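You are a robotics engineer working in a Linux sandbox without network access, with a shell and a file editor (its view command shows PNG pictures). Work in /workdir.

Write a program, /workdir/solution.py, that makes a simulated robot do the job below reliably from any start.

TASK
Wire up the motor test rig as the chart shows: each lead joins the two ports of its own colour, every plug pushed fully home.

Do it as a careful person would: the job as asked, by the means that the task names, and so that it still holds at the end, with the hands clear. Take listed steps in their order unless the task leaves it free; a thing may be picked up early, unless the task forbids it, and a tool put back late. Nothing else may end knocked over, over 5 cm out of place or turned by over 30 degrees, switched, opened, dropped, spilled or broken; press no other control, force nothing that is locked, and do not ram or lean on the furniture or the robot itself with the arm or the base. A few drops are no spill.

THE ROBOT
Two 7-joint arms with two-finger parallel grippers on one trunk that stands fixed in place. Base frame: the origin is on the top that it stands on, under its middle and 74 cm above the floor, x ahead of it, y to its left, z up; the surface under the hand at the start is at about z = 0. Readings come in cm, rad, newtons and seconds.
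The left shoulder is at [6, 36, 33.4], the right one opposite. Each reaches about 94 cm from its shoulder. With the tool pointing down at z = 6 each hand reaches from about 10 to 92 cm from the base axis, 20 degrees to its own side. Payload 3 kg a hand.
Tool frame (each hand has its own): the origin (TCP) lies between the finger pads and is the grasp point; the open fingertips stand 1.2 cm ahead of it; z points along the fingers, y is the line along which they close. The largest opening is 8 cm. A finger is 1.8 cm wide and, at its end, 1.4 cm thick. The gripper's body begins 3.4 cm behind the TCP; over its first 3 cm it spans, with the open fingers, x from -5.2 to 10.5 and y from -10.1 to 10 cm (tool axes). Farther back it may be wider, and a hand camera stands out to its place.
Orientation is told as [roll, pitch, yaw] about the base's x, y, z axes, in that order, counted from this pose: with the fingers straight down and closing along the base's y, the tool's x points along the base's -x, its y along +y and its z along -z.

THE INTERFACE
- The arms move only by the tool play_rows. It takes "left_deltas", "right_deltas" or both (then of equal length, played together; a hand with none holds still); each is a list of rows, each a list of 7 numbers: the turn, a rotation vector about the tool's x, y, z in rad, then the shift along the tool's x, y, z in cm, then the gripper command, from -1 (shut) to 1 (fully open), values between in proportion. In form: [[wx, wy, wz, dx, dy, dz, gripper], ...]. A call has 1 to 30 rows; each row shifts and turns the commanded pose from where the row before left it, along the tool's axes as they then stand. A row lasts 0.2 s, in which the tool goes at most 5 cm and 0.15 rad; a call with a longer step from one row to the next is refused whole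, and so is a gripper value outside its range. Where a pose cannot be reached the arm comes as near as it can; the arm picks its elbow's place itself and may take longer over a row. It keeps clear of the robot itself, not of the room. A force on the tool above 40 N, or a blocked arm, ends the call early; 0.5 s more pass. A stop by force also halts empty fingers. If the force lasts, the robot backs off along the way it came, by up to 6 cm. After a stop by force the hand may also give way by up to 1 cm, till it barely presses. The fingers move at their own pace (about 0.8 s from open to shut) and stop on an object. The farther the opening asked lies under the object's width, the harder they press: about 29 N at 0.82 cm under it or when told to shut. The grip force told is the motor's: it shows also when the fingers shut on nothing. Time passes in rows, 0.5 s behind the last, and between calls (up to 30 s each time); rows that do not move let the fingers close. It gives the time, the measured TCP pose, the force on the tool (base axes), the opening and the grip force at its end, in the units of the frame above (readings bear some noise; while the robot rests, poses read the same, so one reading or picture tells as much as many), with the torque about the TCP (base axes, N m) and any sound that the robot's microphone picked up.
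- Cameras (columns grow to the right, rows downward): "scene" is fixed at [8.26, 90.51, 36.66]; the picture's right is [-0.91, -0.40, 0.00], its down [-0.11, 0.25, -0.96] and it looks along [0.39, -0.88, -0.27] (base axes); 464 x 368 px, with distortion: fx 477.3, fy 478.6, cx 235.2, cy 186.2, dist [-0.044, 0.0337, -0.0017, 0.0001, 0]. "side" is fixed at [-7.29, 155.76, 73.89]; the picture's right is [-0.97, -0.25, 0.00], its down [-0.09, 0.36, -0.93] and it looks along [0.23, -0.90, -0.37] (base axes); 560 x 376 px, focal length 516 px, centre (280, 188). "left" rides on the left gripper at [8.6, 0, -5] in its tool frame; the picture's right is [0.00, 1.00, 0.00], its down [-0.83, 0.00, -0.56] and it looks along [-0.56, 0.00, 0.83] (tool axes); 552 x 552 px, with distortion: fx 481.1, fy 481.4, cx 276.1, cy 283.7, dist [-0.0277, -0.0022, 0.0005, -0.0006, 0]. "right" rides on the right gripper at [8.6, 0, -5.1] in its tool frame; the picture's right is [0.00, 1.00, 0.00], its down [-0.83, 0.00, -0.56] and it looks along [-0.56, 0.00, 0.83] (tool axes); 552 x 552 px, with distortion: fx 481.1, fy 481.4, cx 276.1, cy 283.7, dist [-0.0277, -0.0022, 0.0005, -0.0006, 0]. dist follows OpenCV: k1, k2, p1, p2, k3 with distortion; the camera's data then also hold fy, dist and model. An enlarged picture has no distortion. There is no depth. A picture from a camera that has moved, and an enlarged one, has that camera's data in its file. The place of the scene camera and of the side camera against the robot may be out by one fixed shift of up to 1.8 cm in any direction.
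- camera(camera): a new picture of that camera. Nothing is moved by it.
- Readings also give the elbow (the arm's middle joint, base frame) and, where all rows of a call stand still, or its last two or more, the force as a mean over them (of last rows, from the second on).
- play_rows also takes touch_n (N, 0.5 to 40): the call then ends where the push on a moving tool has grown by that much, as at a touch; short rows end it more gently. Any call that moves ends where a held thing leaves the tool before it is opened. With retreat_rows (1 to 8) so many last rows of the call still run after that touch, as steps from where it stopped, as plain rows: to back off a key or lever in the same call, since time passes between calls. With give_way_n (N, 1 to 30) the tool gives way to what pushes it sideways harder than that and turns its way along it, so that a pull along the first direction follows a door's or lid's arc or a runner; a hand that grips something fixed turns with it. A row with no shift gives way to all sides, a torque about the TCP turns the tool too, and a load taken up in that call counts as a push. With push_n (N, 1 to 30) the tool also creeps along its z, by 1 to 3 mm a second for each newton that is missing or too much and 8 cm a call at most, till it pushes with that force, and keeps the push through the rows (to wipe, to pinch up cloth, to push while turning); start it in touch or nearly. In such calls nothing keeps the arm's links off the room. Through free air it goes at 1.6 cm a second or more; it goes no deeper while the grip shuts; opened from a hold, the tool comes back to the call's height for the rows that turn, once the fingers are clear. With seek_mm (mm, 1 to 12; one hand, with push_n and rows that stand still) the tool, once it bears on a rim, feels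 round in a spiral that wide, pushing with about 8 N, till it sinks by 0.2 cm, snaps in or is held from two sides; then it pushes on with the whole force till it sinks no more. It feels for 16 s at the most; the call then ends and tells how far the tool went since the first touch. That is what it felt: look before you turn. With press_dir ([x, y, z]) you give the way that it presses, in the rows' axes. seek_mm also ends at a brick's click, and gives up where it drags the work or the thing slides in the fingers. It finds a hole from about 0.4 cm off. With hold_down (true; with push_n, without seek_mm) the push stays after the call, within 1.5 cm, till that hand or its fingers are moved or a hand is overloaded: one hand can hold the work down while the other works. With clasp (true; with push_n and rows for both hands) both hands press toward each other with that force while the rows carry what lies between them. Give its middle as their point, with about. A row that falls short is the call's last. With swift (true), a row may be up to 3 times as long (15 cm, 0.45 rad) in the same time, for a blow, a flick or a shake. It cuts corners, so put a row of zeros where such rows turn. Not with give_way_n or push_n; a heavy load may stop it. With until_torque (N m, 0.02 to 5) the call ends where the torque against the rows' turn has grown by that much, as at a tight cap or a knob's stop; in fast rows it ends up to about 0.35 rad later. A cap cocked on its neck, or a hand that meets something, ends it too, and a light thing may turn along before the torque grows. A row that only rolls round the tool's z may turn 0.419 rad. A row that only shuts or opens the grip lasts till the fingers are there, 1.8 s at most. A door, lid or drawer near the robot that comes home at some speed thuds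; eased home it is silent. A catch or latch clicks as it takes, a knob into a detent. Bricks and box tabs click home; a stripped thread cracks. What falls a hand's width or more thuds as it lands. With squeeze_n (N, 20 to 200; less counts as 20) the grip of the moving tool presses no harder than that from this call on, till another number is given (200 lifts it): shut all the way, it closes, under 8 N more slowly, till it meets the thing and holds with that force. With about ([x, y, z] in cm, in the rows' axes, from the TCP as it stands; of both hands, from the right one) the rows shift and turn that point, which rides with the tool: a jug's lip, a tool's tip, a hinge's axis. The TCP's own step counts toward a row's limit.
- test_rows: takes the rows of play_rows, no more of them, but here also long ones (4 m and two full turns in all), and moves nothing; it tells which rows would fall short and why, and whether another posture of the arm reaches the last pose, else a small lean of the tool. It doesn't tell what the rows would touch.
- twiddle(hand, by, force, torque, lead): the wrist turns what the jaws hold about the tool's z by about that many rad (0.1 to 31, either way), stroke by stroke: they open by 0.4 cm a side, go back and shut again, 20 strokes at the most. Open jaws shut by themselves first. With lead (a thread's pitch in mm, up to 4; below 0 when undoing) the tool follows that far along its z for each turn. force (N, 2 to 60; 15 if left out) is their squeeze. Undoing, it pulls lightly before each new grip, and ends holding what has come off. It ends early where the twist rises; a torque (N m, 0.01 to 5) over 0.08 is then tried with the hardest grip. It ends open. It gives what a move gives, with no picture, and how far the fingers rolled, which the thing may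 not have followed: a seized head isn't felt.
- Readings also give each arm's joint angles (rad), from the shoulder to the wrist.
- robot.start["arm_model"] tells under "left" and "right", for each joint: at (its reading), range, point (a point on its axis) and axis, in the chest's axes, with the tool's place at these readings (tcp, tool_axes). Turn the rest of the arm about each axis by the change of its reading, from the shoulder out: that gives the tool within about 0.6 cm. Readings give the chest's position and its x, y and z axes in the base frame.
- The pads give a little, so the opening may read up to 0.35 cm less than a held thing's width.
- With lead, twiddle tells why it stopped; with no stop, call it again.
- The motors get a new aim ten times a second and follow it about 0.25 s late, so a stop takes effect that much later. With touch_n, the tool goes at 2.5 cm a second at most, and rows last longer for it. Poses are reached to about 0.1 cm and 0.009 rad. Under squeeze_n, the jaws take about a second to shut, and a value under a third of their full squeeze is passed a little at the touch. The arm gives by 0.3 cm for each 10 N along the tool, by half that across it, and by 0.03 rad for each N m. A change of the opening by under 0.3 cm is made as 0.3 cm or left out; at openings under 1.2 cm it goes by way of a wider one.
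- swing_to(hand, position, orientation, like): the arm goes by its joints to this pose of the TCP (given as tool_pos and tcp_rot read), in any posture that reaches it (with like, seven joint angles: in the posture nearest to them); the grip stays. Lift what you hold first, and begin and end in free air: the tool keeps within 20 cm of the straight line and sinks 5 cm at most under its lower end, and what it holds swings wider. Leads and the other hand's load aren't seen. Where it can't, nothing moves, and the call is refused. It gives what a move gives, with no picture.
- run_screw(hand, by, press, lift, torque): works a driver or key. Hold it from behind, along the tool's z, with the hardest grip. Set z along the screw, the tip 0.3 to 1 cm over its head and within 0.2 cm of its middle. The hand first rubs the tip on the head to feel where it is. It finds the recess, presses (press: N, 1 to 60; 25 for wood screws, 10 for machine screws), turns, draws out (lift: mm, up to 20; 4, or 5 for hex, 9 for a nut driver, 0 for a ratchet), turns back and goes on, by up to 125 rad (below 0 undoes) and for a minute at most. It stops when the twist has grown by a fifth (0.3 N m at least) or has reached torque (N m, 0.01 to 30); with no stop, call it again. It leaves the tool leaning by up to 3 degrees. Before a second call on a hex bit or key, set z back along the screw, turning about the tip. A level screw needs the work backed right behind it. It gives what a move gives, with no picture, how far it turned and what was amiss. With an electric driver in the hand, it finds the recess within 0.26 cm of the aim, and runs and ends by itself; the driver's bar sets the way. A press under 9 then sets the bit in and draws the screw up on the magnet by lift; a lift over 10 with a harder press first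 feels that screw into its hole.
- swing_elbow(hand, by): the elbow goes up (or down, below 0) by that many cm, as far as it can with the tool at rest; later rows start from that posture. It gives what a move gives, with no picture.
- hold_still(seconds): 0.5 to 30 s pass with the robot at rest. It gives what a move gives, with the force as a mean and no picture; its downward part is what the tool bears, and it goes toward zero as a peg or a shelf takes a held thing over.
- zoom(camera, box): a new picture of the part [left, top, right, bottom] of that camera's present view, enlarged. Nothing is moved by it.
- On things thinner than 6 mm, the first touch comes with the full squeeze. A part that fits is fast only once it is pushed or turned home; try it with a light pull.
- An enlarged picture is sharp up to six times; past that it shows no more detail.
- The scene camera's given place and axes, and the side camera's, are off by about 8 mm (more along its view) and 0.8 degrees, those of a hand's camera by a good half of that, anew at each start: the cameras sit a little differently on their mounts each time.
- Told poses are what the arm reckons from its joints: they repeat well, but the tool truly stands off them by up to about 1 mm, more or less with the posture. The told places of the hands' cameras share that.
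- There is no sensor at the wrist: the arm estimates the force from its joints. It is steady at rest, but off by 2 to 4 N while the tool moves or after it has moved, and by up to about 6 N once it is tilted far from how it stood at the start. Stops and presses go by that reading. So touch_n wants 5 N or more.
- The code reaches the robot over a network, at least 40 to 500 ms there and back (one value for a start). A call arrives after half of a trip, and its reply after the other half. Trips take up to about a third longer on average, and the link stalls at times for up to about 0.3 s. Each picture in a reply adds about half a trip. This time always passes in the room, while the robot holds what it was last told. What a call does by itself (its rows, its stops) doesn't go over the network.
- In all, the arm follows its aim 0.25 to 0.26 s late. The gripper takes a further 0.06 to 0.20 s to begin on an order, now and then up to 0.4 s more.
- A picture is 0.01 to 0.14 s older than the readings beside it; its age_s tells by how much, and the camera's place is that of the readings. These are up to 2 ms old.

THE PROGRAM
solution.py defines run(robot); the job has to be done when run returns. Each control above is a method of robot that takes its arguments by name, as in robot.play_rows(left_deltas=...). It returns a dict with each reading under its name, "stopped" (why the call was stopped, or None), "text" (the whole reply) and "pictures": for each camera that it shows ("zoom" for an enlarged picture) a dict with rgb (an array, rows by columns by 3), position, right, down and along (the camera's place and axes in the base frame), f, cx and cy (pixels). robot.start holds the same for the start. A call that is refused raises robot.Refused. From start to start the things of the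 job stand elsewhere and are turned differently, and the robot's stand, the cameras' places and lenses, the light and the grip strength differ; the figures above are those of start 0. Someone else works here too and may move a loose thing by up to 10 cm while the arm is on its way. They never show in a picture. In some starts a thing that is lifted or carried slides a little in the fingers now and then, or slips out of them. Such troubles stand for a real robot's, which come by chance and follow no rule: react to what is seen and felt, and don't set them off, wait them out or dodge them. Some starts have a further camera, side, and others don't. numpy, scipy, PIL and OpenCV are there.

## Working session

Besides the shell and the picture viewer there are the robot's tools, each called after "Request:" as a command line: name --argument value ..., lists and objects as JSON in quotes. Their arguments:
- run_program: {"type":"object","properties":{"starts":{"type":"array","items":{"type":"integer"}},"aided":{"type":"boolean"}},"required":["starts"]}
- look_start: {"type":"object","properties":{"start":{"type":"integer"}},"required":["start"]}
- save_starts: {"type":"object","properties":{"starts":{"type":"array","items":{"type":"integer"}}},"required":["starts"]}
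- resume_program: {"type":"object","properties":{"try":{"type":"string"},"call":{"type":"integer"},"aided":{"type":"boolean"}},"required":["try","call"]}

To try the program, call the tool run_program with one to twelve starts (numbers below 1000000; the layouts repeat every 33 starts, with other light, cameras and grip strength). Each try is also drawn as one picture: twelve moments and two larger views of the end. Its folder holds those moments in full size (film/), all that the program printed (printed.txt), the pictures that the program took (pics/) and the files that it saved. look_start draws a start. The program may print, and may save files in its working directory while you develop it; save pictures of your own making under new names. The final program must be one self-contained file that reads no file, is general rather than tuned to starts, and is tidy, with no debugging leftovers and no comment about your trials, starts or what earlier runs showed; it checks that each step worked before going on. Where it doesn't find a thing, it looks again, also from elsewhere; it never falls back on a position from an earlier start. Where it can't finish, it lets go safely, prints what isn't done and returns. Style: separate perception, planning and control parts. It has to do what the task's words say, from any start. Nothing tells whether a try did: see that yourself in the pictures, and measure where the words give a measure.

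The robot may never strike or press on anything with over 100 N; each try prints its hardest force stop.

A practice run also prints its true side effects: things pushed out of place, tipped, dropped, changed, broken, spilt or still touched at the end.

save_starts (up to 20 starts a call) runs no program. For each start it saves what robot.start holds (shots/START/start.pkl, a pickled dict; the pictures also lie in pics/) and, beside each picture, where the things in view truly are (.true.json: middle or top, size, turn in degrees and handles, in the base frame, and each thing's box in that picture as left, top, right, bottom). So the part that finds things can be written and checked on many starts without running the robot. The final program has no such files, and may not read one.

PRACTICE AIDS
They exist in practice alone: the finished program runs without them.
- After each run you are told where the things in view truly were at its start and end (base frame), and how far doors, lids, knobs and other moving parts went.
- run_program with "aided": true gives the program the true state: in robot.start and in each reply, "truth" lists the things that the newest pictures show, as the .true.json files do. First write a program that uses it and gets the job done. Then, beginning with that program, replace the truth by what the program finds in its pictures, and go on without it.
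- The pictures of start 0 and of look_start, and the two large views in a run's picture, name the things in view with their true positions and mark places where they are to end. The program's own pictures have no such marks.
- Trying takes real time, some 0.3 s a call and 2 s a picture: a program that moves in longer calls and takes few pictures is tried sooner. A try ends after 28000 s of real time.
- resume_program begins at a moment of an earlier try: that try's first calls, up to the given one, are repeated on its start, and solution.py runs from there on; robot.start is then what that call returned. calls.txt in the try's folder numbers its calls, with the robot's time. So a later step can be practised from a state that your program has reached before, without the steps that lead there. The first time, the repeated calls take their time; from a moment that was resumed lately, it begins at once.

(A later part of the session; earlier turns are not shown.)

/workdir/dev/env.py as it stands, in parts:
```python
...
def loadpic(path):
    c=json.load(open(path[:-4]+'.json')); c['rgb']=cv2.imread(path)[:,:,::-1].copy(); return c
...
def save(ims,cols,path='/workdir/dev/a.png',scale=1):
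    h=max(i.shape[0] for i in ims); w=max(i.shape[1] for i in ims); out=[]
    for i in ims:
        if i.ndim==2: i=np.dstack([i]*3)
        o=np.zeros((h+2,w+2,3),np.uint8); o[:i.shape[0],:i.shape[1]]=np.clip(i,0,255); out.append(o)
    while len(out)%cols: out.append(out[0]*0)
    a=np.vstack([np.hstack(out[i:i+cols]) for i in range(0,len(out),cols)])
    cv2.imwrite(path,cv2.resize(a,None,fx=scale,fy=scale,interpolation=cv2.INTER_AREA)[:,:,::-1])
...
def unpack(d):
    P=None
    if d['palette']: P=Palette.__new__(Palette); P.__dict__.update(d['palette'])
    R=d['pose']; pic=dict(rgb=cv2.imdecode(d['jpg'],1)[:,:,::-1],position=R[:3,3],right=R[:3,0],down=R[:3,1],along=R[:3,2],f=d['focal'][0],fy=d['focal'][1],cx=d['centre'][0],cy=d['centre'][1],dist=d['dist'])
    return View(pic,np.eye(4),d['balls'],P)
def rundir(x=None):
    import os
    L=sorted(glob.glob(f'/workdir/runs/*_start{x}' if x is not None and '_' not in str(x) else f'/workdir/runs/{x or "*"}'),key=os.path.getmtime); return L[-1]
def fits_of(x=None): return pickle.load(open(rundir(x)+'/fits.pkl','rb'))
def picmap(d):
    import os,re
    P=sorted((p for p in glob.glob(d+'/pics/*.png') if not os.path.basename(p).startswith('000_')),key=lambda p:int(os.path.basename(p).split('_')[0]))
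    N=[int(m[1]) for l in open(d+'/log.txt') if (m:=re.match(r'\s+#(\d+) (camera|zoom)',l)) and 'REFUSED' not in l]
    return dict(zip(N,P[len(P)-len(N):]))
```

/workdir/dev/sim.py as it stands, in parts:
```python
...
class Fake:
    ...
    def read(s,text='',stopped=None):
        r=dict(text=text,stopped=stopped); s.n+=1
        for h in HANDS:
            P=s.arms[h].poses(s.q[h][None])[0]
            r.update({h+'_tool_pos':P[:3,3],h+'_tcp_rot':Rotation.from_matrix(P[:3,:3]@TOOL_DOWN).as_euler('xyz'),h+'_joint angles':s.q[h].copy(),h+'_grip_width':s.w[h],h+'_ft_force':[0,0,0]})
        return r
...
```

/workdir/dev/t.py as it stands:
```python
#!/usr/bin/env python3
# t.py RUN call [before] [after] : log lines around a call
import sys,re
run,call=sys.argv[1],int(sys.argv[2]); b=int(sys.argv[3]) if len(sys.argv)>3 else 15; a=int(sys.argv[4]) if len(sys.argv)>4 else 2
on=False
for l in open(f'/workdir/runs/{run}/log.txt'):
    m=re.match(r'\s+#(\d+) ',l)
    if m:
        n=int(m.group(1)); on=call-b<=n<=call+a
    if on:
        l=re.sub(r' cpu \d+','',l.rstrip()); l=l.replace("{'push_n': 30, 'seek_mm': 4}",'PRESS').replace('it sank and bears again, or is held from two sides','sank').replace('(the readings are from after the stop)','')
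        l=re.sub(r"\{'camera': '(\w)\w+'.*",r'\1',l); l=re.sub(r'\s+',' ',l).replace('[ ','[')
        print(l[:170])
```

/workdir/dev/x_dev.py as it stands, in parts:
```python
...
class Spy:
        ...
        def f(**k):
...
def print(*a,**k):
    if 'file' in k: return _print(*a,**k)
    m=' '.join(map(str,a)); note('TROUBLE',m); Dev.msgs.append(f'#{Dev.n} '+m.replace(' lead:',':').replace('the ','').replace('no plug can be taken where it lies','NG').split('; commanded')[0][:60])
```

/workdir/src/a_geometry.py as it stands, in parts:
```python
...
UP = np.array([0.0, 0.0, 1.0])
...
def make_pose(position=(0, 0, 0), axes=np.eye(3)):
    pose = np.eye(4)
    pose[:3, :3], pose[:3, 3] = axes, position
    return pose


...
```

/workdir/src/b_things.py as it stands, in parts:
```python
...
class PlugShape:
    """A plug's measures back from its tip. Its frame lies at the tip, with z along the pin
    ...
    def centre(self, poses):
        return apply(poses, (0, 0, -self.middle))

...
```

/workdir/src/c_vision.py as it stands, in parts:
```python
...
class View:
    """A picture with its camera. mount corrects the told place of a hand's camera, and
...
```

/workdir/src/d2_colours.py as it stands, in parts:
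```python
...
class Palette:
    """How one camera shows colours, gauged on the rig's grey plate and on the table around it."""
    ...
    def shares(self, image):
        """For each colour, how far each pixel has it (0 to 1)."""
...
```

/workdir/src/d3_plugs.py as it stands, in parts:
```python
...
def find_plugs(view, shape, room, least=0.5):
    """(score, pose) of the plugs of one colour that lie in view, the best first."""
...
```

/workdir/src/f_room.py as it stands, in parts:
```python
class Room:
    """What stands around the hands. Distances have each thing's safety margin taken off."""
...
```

View /workdir/dev/a.png

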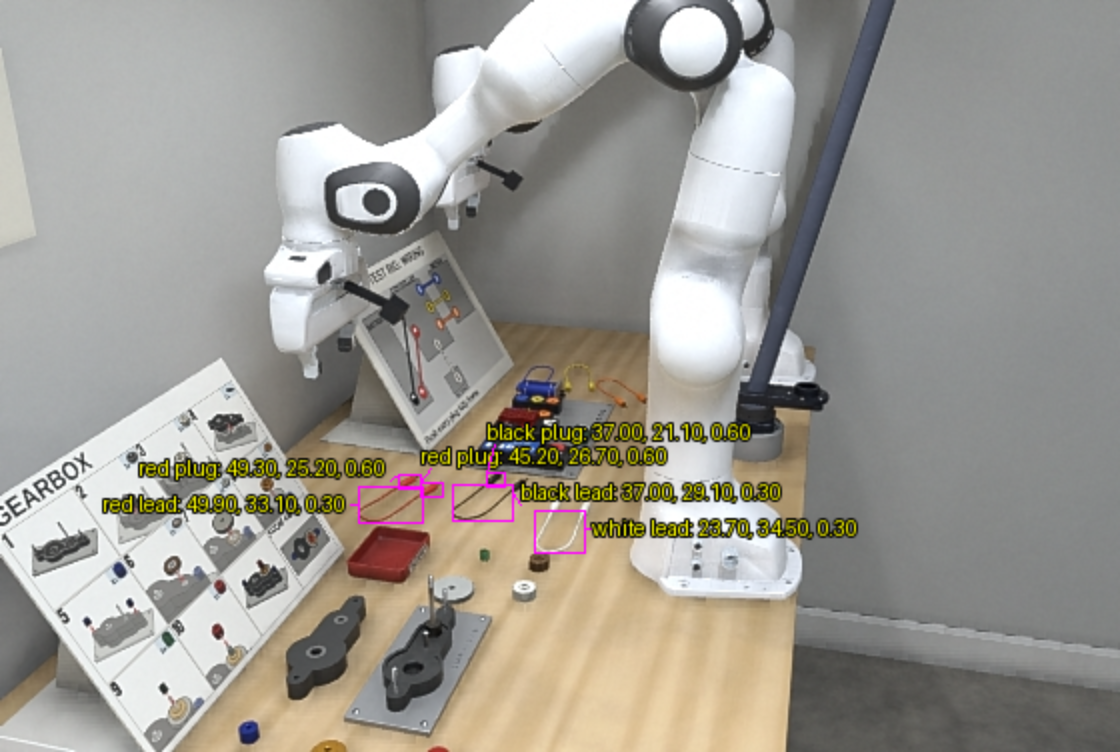

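```bash
cd /workdir && python3 dev/t.py 061_start4 225 130 0 | grep -E "fit|tap want|disc|rock|push_n|TROUBLE" | cut -c1-130 | head -60; python3 dev/t.py 061_start15 137 16 1 | cut -c1-140
```

```text
 #95 tap want [0.09 -0.01] got [-0.02 -0.05 0.2 ] tw 0 F [0. -0. 1.]
 #97 tap want [0.09 -0.01] got [0.08 -0.01 0.1 ] tw 0 F [-0. 0. 1.]
 #99 tap want [0.13 0.07] got [0.2 0.14 0.02] tw 0 F [2. -0. 1.]
 #101 tap want [0.17 -0.09] got [0.1 -0.07 0.09] tw 0 F [1. -0. 1.]
 #103 tap want [0.01 0.07] got [0.02 -0.03 0.05] tw 0 F [1. -1. 2.]
 #105 tap want [0.21 -0.01] got [0.26 0.03 0.05] tw 0 F [1. 1. 0.]
 #107 tap want [0.09 0.11] got [0.04 0.14 0.04] tw 0 F [1. 0. 2.]
 #109 tap want [0.09 -0.17] got [0.16 -0.2 0.02] tw 0 F [2. -2. -0.]
 #111 tap want [0.13 0.07] got [0.12 0.1 0.06] tw 0 F [1. -1. 2.]
 fit 6 hold white tip [-0.11 -0.2 3.38] tilt [7. 0.] abs -12 moved [-0.03 0.06 -0.05] [-0.03 -0.01] roll 0 fit 0.51
 fit 7 blade white tip [0.19 -0.09 3.21] tilt [12. 3.] abs 56 moved [-0.12 -0.02 -0.13] [-0.08 -0.07] roll 67 fit 0.44
 fit 8 blade white tip [-0.12 -0.1 3.28] tilt [5. 0.] abs -18 moved [-0.1 0.08 -0.1 ] [0.04 0.01] roll -6 fit 0.48
 disc [-0.01 0.04 0. ]
 #126 tap want [0.04 -0.61] got [0.07 -0.68 -0.01] tw 0 F [2. 2. 1.]
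 #128 tap want [0.04 -0.01] got [0.02 0.1 0.17] tw 0 F [1. -1. 2.]
 #130 tap want [0.04 -0.01] got [0.01 -0.07 -0.01] tw 0 F [1. -1. 0.]
 #132 tap want [0.12 0.03] got [0.05 0.08 0.15] tw 0 F [1. -0. 2.]
 #134 tap want [0.12 -0.09] got [0.1 -0.1 -0. ] tw 0 F [2. -0. 1.]
 #136 tap want [-0.08 -0.01] got [-0.05 0.07 0.13] tw 0 F [1. 1. 3.]
 #138 tap want [0.16 -0.01] got [0.1 0.06 0.12] tw 0 F [1. 0. 2.]
 #140 tap want [-0. -0.17] got [0.04 -0.23 -0. ] tw 0 F [0. -1. 2.]
 #142 tap want [-0.08 -0.05] got [-0.05 0.07 0.12] tw 0 F [2. -1. 3.]
 #144 tap want [-0.08 -0.13] got [-0.11 -0.14 -0. ] tw 0 F [2. 0. 1.]
 fit 9 hold white tip [0.26 -0.25 3.29] tilt [11. -0.] abs -12 moved [-0.27 0.19 -0.06] [-0.08 -0.02] roll 0 fit 0.51
 fit 10 blade white tip [0.14 -0.32 3.18] tilt [9. -1.] abs 80 moved [-0.01 0.05 -0.13] [0.04 0.02] roll -88 fit 0.38
 fit 11 blade white tip [-0.14 -0.07 3.31] tilt [5. 0.] abs -20 moved [0.14 0.1 -0.05] [0.11 0.02] roll -8 fit 0.45
 disc [-0.01 0.02 0. ]
 #159 tap want [0.02 -0.61] got [0.02 -0.62 -0.06] tw 0 F [1. -0. 2.]
 #161 tap want [0.02 -0.01] got [0.04 -0. 0. ] tw 0 F [1. -1. 0.]
 #163 tap want [-0.02 -0.09] got [-0.05 -0.08 0.03] tw 0 F [-0. 0. -0.]
 #165 tap want [-0.06 0.07] got [-0.07 0.09 0.06] tw 0 F [2. 0. 0.]
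 #167 tap want [0.1 -0.09] got [0.11 -0.02 0.02] tw 0 F [1. 1. 2.]
 #169 tap want [0.06 0.11] got [0.08 0.05 0.01] tw 0 F [1. -1. 0.]
 #171 tap want [0.06 -0.13] got [0.05 -0.12 0. ] tw 0 F [1. 0. 2.]
 #173 tap want [-0.14 -0.01] got [-0.06 0.02 0.03] tw 0 F [1. 1. 3.]
 #175 tap want [0.02 0.15] got [-0.01 0.12 0.06] tw 0 F [-0. 1. 2.]
 #177 tap want [0.18 0.07] got [0.21 0.13 0.16] tw 0 F [2. -0. 1.]
 fit 12 hold white tip [0.64 -0.25 3.16] tilt [15. -0.] abs -13 moved [-0.36 0.17 -0.1 ] [-0.08 -0.01] roll 0 fit 0.51
 fit 13 blade white tip [1.22 -0.23 2.86] tilt [19. 0.] abs 55 moved [-0.49 -0.11 -0.13] [-0.07 -0.02] roll 65 fit 0.38
 fit 14 blade white tip [0.05 -0.07 3.15] tilt [4. 1.] abs -19 moved [0.09 0.13 -0.13] [0.2 0.03] roll -8 fit 0.56
 disc [-0.03 0.06 0. ]
 #192 tap want [0.06 -0.63] got [0.07 -0.62 -0.06] tw 0 F [3. -0. 0.]
 #194 tap want [0.06 -0.03] got [0.04 -0.04 -0.01] tw 0 F [1. -0. 1.]
 #196 tap want [0.1 0.05] got [0.13 0.02 -0. ] tw 0 F [1. -2. 1.]
 #198 tap want [0.14 -0.11] got [0.14 -0.08 -0. ] tw 0 F [0. 1. 5.]
 #200 tap want [-0.02 0.05] got [-0.08 0.05 -0.01] tw 0 F [2. -1. 2.]
 #202 tap want [0.02 -0.15] got [0.02 -0.17 -0.02] tw 0 F [2. -1. 1.]
 #204 tap want [-0.06 -0.07] got [-0.05 -0.09 -0.01] tw 0 F [1. 1. 1.]
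 #206 tap want [0.06 0.09] got [0.03 0.1 -0.01] tw 0 F [-0. 1. 2.]
 #208 tap want [0.22 -0.03] got [0.24 -0.06 0.02] tw 0 F [1. 1. 1.]
 #210 tap want [0.14 -0.19] got [0.11 -0.18 0. ] tw 0 F [1. -1. 2.]
 fit 15 hold white tip [0.39 -0.14 3.27] tilt [16. 0.] abs -13 moved [0.17 0.18 -0.02] [-0.02 -0. ] roll 0 fit 0.44
 fit 16 blade white tip [0.1 0.01 3.25] tilt [15. 4.] abs -78 moved [0.22 0.07 -0.09] [0.04 -0.07] roll -67 fit 0.46
TROUBLE white lead: the plug did not snap in
 #121 t172 play r [19.64 3.79 1.31] [0 -1 43] w 2.05 F [-1. 2. 2.] {'touch_n': 12}
 #122 t173 play r [19.64 3.79 1.31] [0 -1 43] w 1.06 F [-1. 2. 2.]
 #123 t175 play r [22.23 2.21 9.7 ] [0 -1 43] w 1.06 F [-2. 1. -2.]
> hand_over right white>8
 #124 t178 swin r [24.64 -1.49 11.84] [31 14 62] w 1.06 F [1. 1. -1.]
 #125 t181 swin r [27.13 -3.95 13.32] [56 -25 58] w 1.06 F [4. 2. -1.]
 #126 t182 swin r [27.94 -4.59 13.73] [59 -42 52] w 1.06 F [4. 2. -3.]
 #127 t183 play l [37.01 36.96 43.99] [0 0 -90] w 3.97 F [0. -4. -2.]
 #128 t185 swin l [31.09 0.43 18.5 ] [-26 -41 -91] w 3.97 F [-0. -0. 1.]
 #129 zoom l
 fit 8 over white [-1.45 -0. 0.62] slope -1 moved [0.05 -0.09 0.01] [0.01 -0. ] roll 0 fit 0.62
 #130 t187 play l [29.4 -1.73 16.26] [-27 -42 -90] w 3.97 F [-0. -1. -1.]
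 #131 t188 play l [28.88 -2.54 15.2 ] [-27 -42 -91] w 3.97 F [1. -2. -0.] {'touch_n': 12}
 #132 t190 play l [28.86 -2.53 15.22] [-27 -42 -91] w 1.06 F [-2. -1. 2.]
 #133 t191 play r [27.97 -4.6 13.72] [59 -42 52] w 2.94 F [4. 4. -1.]
 #134 t192 play r [30.3 -8.71 15.63] [59 -42 52] w 2.94 F [6. 3. -2.]
 #135 t194 swin r [38.06 -28.64 36.52] [10 -16 94] w 2.94 F [1. 2. -2.]
 #136 t195 swin r [36.96 -37.03 44.05] [0 0 90] w 2.94 F [-0. 3. -2.]
> measure_hold left
 #137 zoom l
 fit 9 hold white tip [-0. 0.08 3.19] tilt [3. -0.] abs 30 moved [0.05 -0.12 -0.1 ] [-0.04 0.02] roll 0 fit 0.38
 fit 10 blade white tip [-0.15 0.05 3.26] tilt [1. -1.] abs 23 moved [0.07 -0.05 0.07] [0.03 -0. ] roll -7 fit 0.61
TROUBLE white lead: the plug sits badly in the fingers
 SNAP recover
 #138 camera l
```

```bash
cd /workdir && sed -n 135,264p src/d3_plugs.py; cat dev/f.py; python3 dev/t.py 061_start4 95 42 0 | grep -E "fit|disc" | cut -c1-140; python3 dev/f.py 061_start4:2,3,4,5,8,14 061_start15:9
```

```text
def edge_terms(view, shape, pose, reach, freedoms):
    """For points on the plug's outline: how a small move of the plug shifts them outward, their normals,
    and how far out the picture has the edge (cm; NaN where it has none)."""
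    scale, offsets, rows = view.scale(shape.centre(pose)), np.linspace(-1, 1, 41) * (reach + 0.06), []
    spacing = offsets[1] - offsets[0]
    for points, normals, is_blade in plug_edges(view, shape, pose, freedoms == 6):
        shown = view.shows(apply(pose, points))
        points, normals = points[shown], normals[shown]
        pixels = view.project(apply(pose, points))
        steps = edge_strengths(view, pixels[:, None] + normals[:, None] * offsets[:, None] * scale,
                               max(int((0.07 if freedoms == 6 else 0.11) / spacing), 3), is_blade)
        at = np.clip((steps - 0.2 * np.abs(offsets) / reach).argmax(1), 1, len(offsets) - 2)
        before, peak, after = (np.take_along_axis(steps, at[:, None] + d, 1)[:, 0] for d in (-1, 0, 1))
        fraction = np.clip((before - after) / np.minimum(2 * (before + after - 2 * peak), -1e-6), -0.5, 0.5)
        found = np.where(peak > 0.35, offsets[at] + (fraction + 0.5) * spacing, np.nan)
        moves = [view.project(apply(pose @ shape.nudge(0.01 * axis), points)) - pixels for axis in np.eye(freedoms)]
        rows.append(((np.array(moves) * normals).sum(-1).T / (0.01 * scale), normals, found))
    return [np.concatenate(column) for column in zip(*rows)]


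def fit_outline(views, doubts, shape, guess, spread, first=0.0, reaches=(0.45, 0.35, 0.22, 0.15, 0.12)):
    """Lay the plug's outline on the pictures. doubts tells by how much each view may be shifted (cm), and
    spread by how much the guess may be off (as in PlugShape.nudge; a sixth value brings in the blade).
    Gives the pose and, for each view, by how much the outline's points miss their edges."""
    count = len(spread)
    values = np.r_[first + np.zeros(count), np.zeros(3 * len(views))]
    spread = np.r_[spread, np.ravel([(doubt, doubt, 0.03) for doubt in doubts])]
    for reach in reaches:
        terms, misses, pose = [], [], guess @ shape.nudge(values[:count])
        for view, at in zip(views, itertools.count(count, 3)):
            slide = values[at:at + 2] @ view.pose[:3, :2].T
            moves, normals, found = edge_terms(view, shape, shifted(pose, slide), reach, count)
            terms.append(np.pad(moves, ((0, 0), (0, 3 * len(views)))))
            terms[-1][:, at:at + 3] = np.column_stack([normals, np.ones(len(normals))])
            misses.append(found - values[at + 2])
        valid = np.isfinite(np.concatenate(misses))
        all_terms, all_misses = np.concatenate(terms)[valid], np.concatenate(misses)[valid]
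        change = np.zeros(len(values))
        for noise in reach * np.array([1, 0.5, 0.3, 0.2, 0.15]):
            weights = 1 / (0.05 ** 2 * (1 + ((all_misses - all_terms @ change) / noise) ** 2))
            change = np.linalg.solve(all_terms.T * weights @ all_terms + np.diag(spread ** -2.0),
                                     all_terms.T * weights @ all_misses - values / spread ** 2)
        values += change
    misses = [np.nan_to_num(miss - term @ change, nan=1) for term, miss in zip(terms, misses)]
    return guess @ shape.nudge(values[:count]), misses


def fit_plug(*arguments):
    """Like fit_outline, but gives for each view the share of the outline that fits."""
    pose, misses = fit_outline(*arguments)
    return pose, [np.sum(np.abs(miss) < 0.045) / (len(miss) + 10) for miss in misses]


def fit_blade(views, doubts, shape, guess, spread):
    """The pose of a plug with a blade, whose roll may be any, and the share of its outline that fits."""
    def fitted(start, *steps):
        mix = (inverse(start) @ guess)[:3, :3] ** 2
        turned = np.sqrt(np.r_[mix @ np.square(spread[:3]), mix[:2, :2] @ np.square(spread[3:]), 0.05])
        pose, misses = fit_outline(views, doubts, shape, start, turned, *steps)
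        hits = np.exp(-(np.concatenate(misses) / 0.025) ** 2)
        return -np.sum(hits - 0.2), pose, hits.mean()

    _, rough, _ = ranked(fitted(guess @ turn("z", roll)) for roll in np.arange(-90, 90, 15) * DEG)[0]
    return ranked(fitted(rough @ turn("z", roll), 0.0, (0.08, 0.06, 0.04))
                  for roll in np.arange(-45, 46, 5) * DEG)[0][1:]


def squared(hold):
    """The hold turned about the plug's axis till the plug's y lies along the tool's."""
    return hold @ turn("z", np.arctan2(-hold[1, 0], hold[1, 1]))


def track_plug(view, doubt, shape, hold, spread):
    """Like fit_plug in one view, for a held plug, which may have slid; all is in the tool's frame."""
    guess = squared(hold)

    def score(trials):
        poses = np.array([guess @ shape.nudge(values) for values in trials])
        return plug_scores(view, shape, poses)[0] - 0.01 * ((trials / spread) ** 2).sum(1)

    rough, _ = polish(score, np.zeros(5), np.array(spread), np.random.default_rng(0), count=250)
    near, far = (fit_plug([view], [doubt], shape, guess, spread, first) for first in (0.0, rough))
    pose, (fit,) = far if far[1][0] > near[1][0] + 0.1 else near
    return pose @ inverse(guess) @ hold, fit


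def track_blade(views, shape, hold):
    """Like fit_blade, for a held plug; of the two rolls that look alike, it keeps to the hold's."""
    seen, fit = fit_blade(views, [0.02] * len(views), shape, squared(hold), (0.25, 0.15, 0.25, 0.03, 0.15))
    return seen @ turn("z", np.pi * (seen[:3, 0] @ hold[:3, 0] < 0)), fit


def locate_resting_plug(views, shape, guess, room):
    """A plug's pose from a view from above and others from the side, and the share of its outline
    that fits. Unless they show otherwise, it lies flat."""
    middle, yaw = shape.centre(guess), np.arctan2(guess[1, 2], guess[0, 2])
    ray, doubts = views[0].place - middle, [1e-3] + [0.05] * (len(views) - 1)
    rises, slopes = grid((-0.6, -48 * DEG), (3.5, 49 * DEG), (0.15, 6 * DEG), 0).reshape(-1, 3).T[:2]
    options = []
    for pointing in (yaw, yaw + np.pi):
        poses = lying_poses(middle + rises[:, None] * ray / ray[2], pointing, shape, slopes)
        scores = sum(plug_scores(view, shape, poses)[0] for view in views) - 0.05 * (np.abs(rises) + np.abs(slopes))
        free, fits = fit_plug(views, doubts, shape, poses[scores.argmax()], (0.3, 0.3, 0.4, 0.15, 0.15))
        centre = shape.centre(free)
        rest = room.floor_height(centre) + shape.radius
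        level = lying_poses((*centre[:2], rest), [np.arctan2(free[1, 2], free[0, 2])], shape)[0]
        level, level_fits = fit_plug(views, doubts, shape, level, (0.04, 0.4, 0.4, 0.1, 0.02))
        raised = (abs(free[2, 2]) > 0.08 or centre[2] > rest + 0.2) and sum(fits) > sum(level_fits) + 0.08
        pose, fits = (free, fits) if raised else (level, level_fits)
        likeness = sum(plug_scores(view, shape, pose[None])[0][0] for view in views)
        options.append((sum(fits) + likeness, pose, np.mean(fits)))
    return max(options, key=lambda option: option[0])[1:]


def resting_roll(views, shape, plug):
    """By how much a lying plug has to be turned about its axis to have its blade as the views show it."""
    seen, _ = fit_blade(views, [1e-3] + [0.05] * (len(views) - 1), shape, plug, (0.05, 0.05, 0.05, 0.02, 0.02))
    return np.arctan2(seen[:3, 0] @ plug[:3, 1], seen[:3, 0] @ plug[:3, 0])


def standing_plug(views, rig, port, shape):
    """How high over its seat a plug stands in the port, and the share of its outline that fits;
    that is 0 where a view shows the open hole."""
    if max(hole_contrast(view, rig, port, shape.keyed) for view in views) > 0.65:
        return 0.0, 0.0
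    seat = seated_pose(rig, port, shape)
    pose, fits = max((fit_plug(views, [0.03] * len(views), shape, shifted(seat, rise * UP),
                               (0.05, 0.05, 0.3, 0.03, 0.03), 0.0, (0.2, 0.12, 0.1)) for rise in (0, 0.5, 1)),
                     key=lambda result: sum(result[1]))
    return (pose - seat)[2, 3], np.mean(fits) + 1e-3
exec(open('/workdir/dev/env.py').read())
# usage: f.py start[:i,j,..] ...   [-s shows shares]
ims=[]; A=[a for a in sys.argv[1:] if a[0]!='-']
for a in A:
    x,_,idx=a.partition(':'); F=fits_of(x)
    for i in ([int(j) for j in idx.split(',')] if idx else range(len(F))):
        f=F[i]; sh=PlugShape(f['colour'])
        for d in f['views'][:None if '-a' in sys.argv else 1]:
            v=unpack(d); im=np.clip(v.image*1.2,0,255); im[v.depth<v.local(f['pose'][:3,3])[2]]*=0.8
            draw_plug(im,v,sh,f['guess'],1,(0,255,0)); draw_plug(im,v,sh,f['pose']); cv2.putText(im,f'{x}:{i}',(5,25),0,.8,(255,255,255),2); ims.append(im)
            if '-s' in sys.argv: ims.append(np.dstack([v.shares[sh.colour],v.shares[sh.pin_colour],v.shares['table']*.4])*255)
save(ims,min(len(ims),4),scale=.62 if len(ims)>2 else 1)
 fit 0 rest white [21.77 13.53 0.6 ] slope 0 moved [-0. -0. 0.08] [0. 0.03] roll 0 fit 0.89
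 fit 1 near white [21.72 13.72 0.6 ] slope 0 moved [0. 0.03 -0.2 ] [-0. 0.01] roll 0 fit [0.69]
 fit 2 over white [-1.43 -0. 0.74] slope -4 moved [-0.09 -0.01 0.02] [0.06 0. ] roll 0 fit 0.61
 fit 3 hold white tip [-0.02 -0.07 3.37] tilt [0. 0.] abs -15 moved [0.01 0.07 0.08] [-0.01 -0. ] roll 0 fit 0.68
 fit 4 blade white tip [0.04 -0.07 3.43] tilt [6. 1.] abs -13 moved [0.13 0.06 0.07] [-0.09 -0.03] roll 2 fit 0.73
 fit 5 blade white tip [0. -0.14 3.25] tilt [5. -0.] abs -12 moved [-0.04 0.12 -0.18] [0.01 0.01] roll 0 fit 0.63
 disc [-0.01 0.09 0. ]
```

View /workdir/dev/a.png

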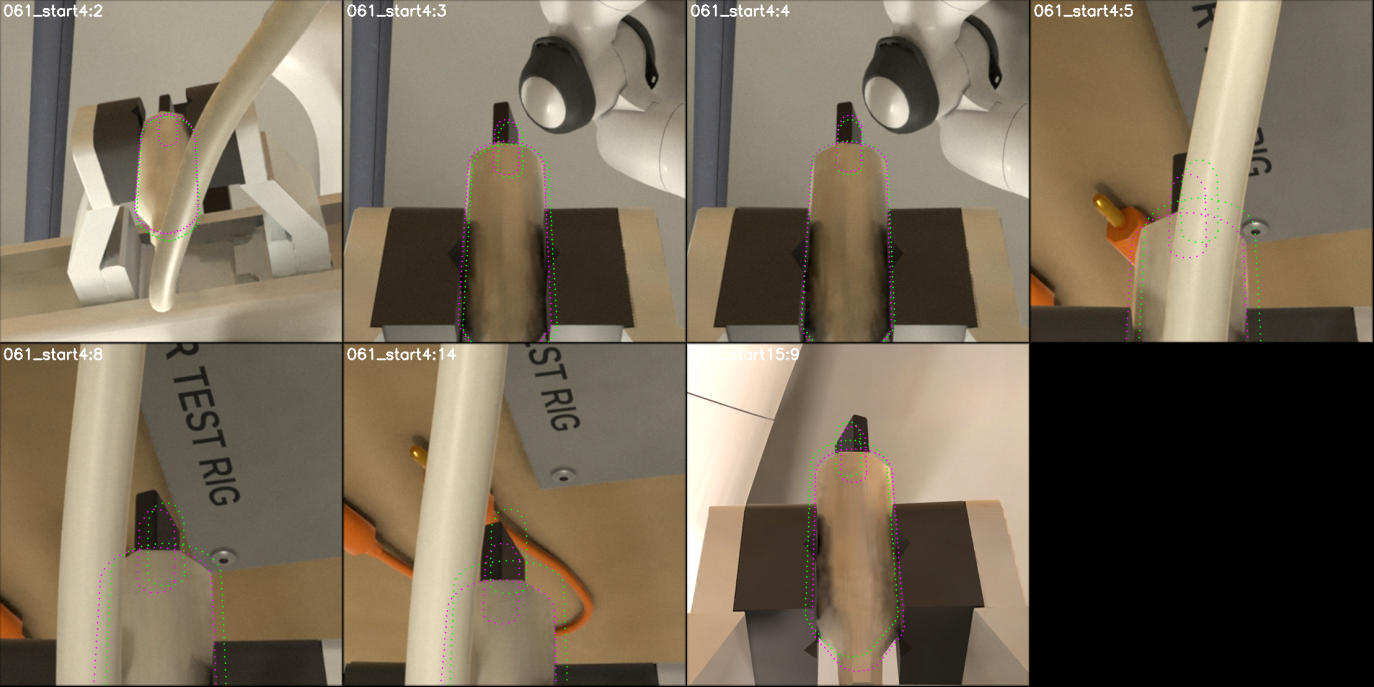

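```bash
cd /workdir && cat > dev/t41.py <<'E'
exec(open('/workdir/dev/env.py').read())
d=rundir('061_start7'); PM=picmap(d); F=fits_of('061_start7'); f=F[9]; v0=unpack(f['views'][0]); P=Palette.__new__(Palette); P.__dict__.update(f['views'][0]['palette'])
v=View(loadpic(PM[159]),np.eye(4),f['views'][0]['balls'],P); room=Room(); room.rig=make_pose((37.72,.28,0)); room.seated={9:UP}
sh=PlugShape('white')
for s,p in find_plugs(v,sh,room,0.25): print(round(s,2),sh.centre(p),p[:3,2])
save([v.image,v.shares['white']*255,(v.depth<50)*255],3)
E
python3 dev/t41.py
```

```text
0.59 [ 38.29 -27.35   0.6 ] [-0.23  0.97  0.  ]
0.46 [36.41  9.52  1.1 ] [ 1.   -0.01  0.  ]
0.44 [ 27.74 -10.78   1.1 ] [ 0.56 -0.83  0.  ]
0.31 [22.31  2.55  0.6 ] [-0.95 -0.3   0.  ]
```

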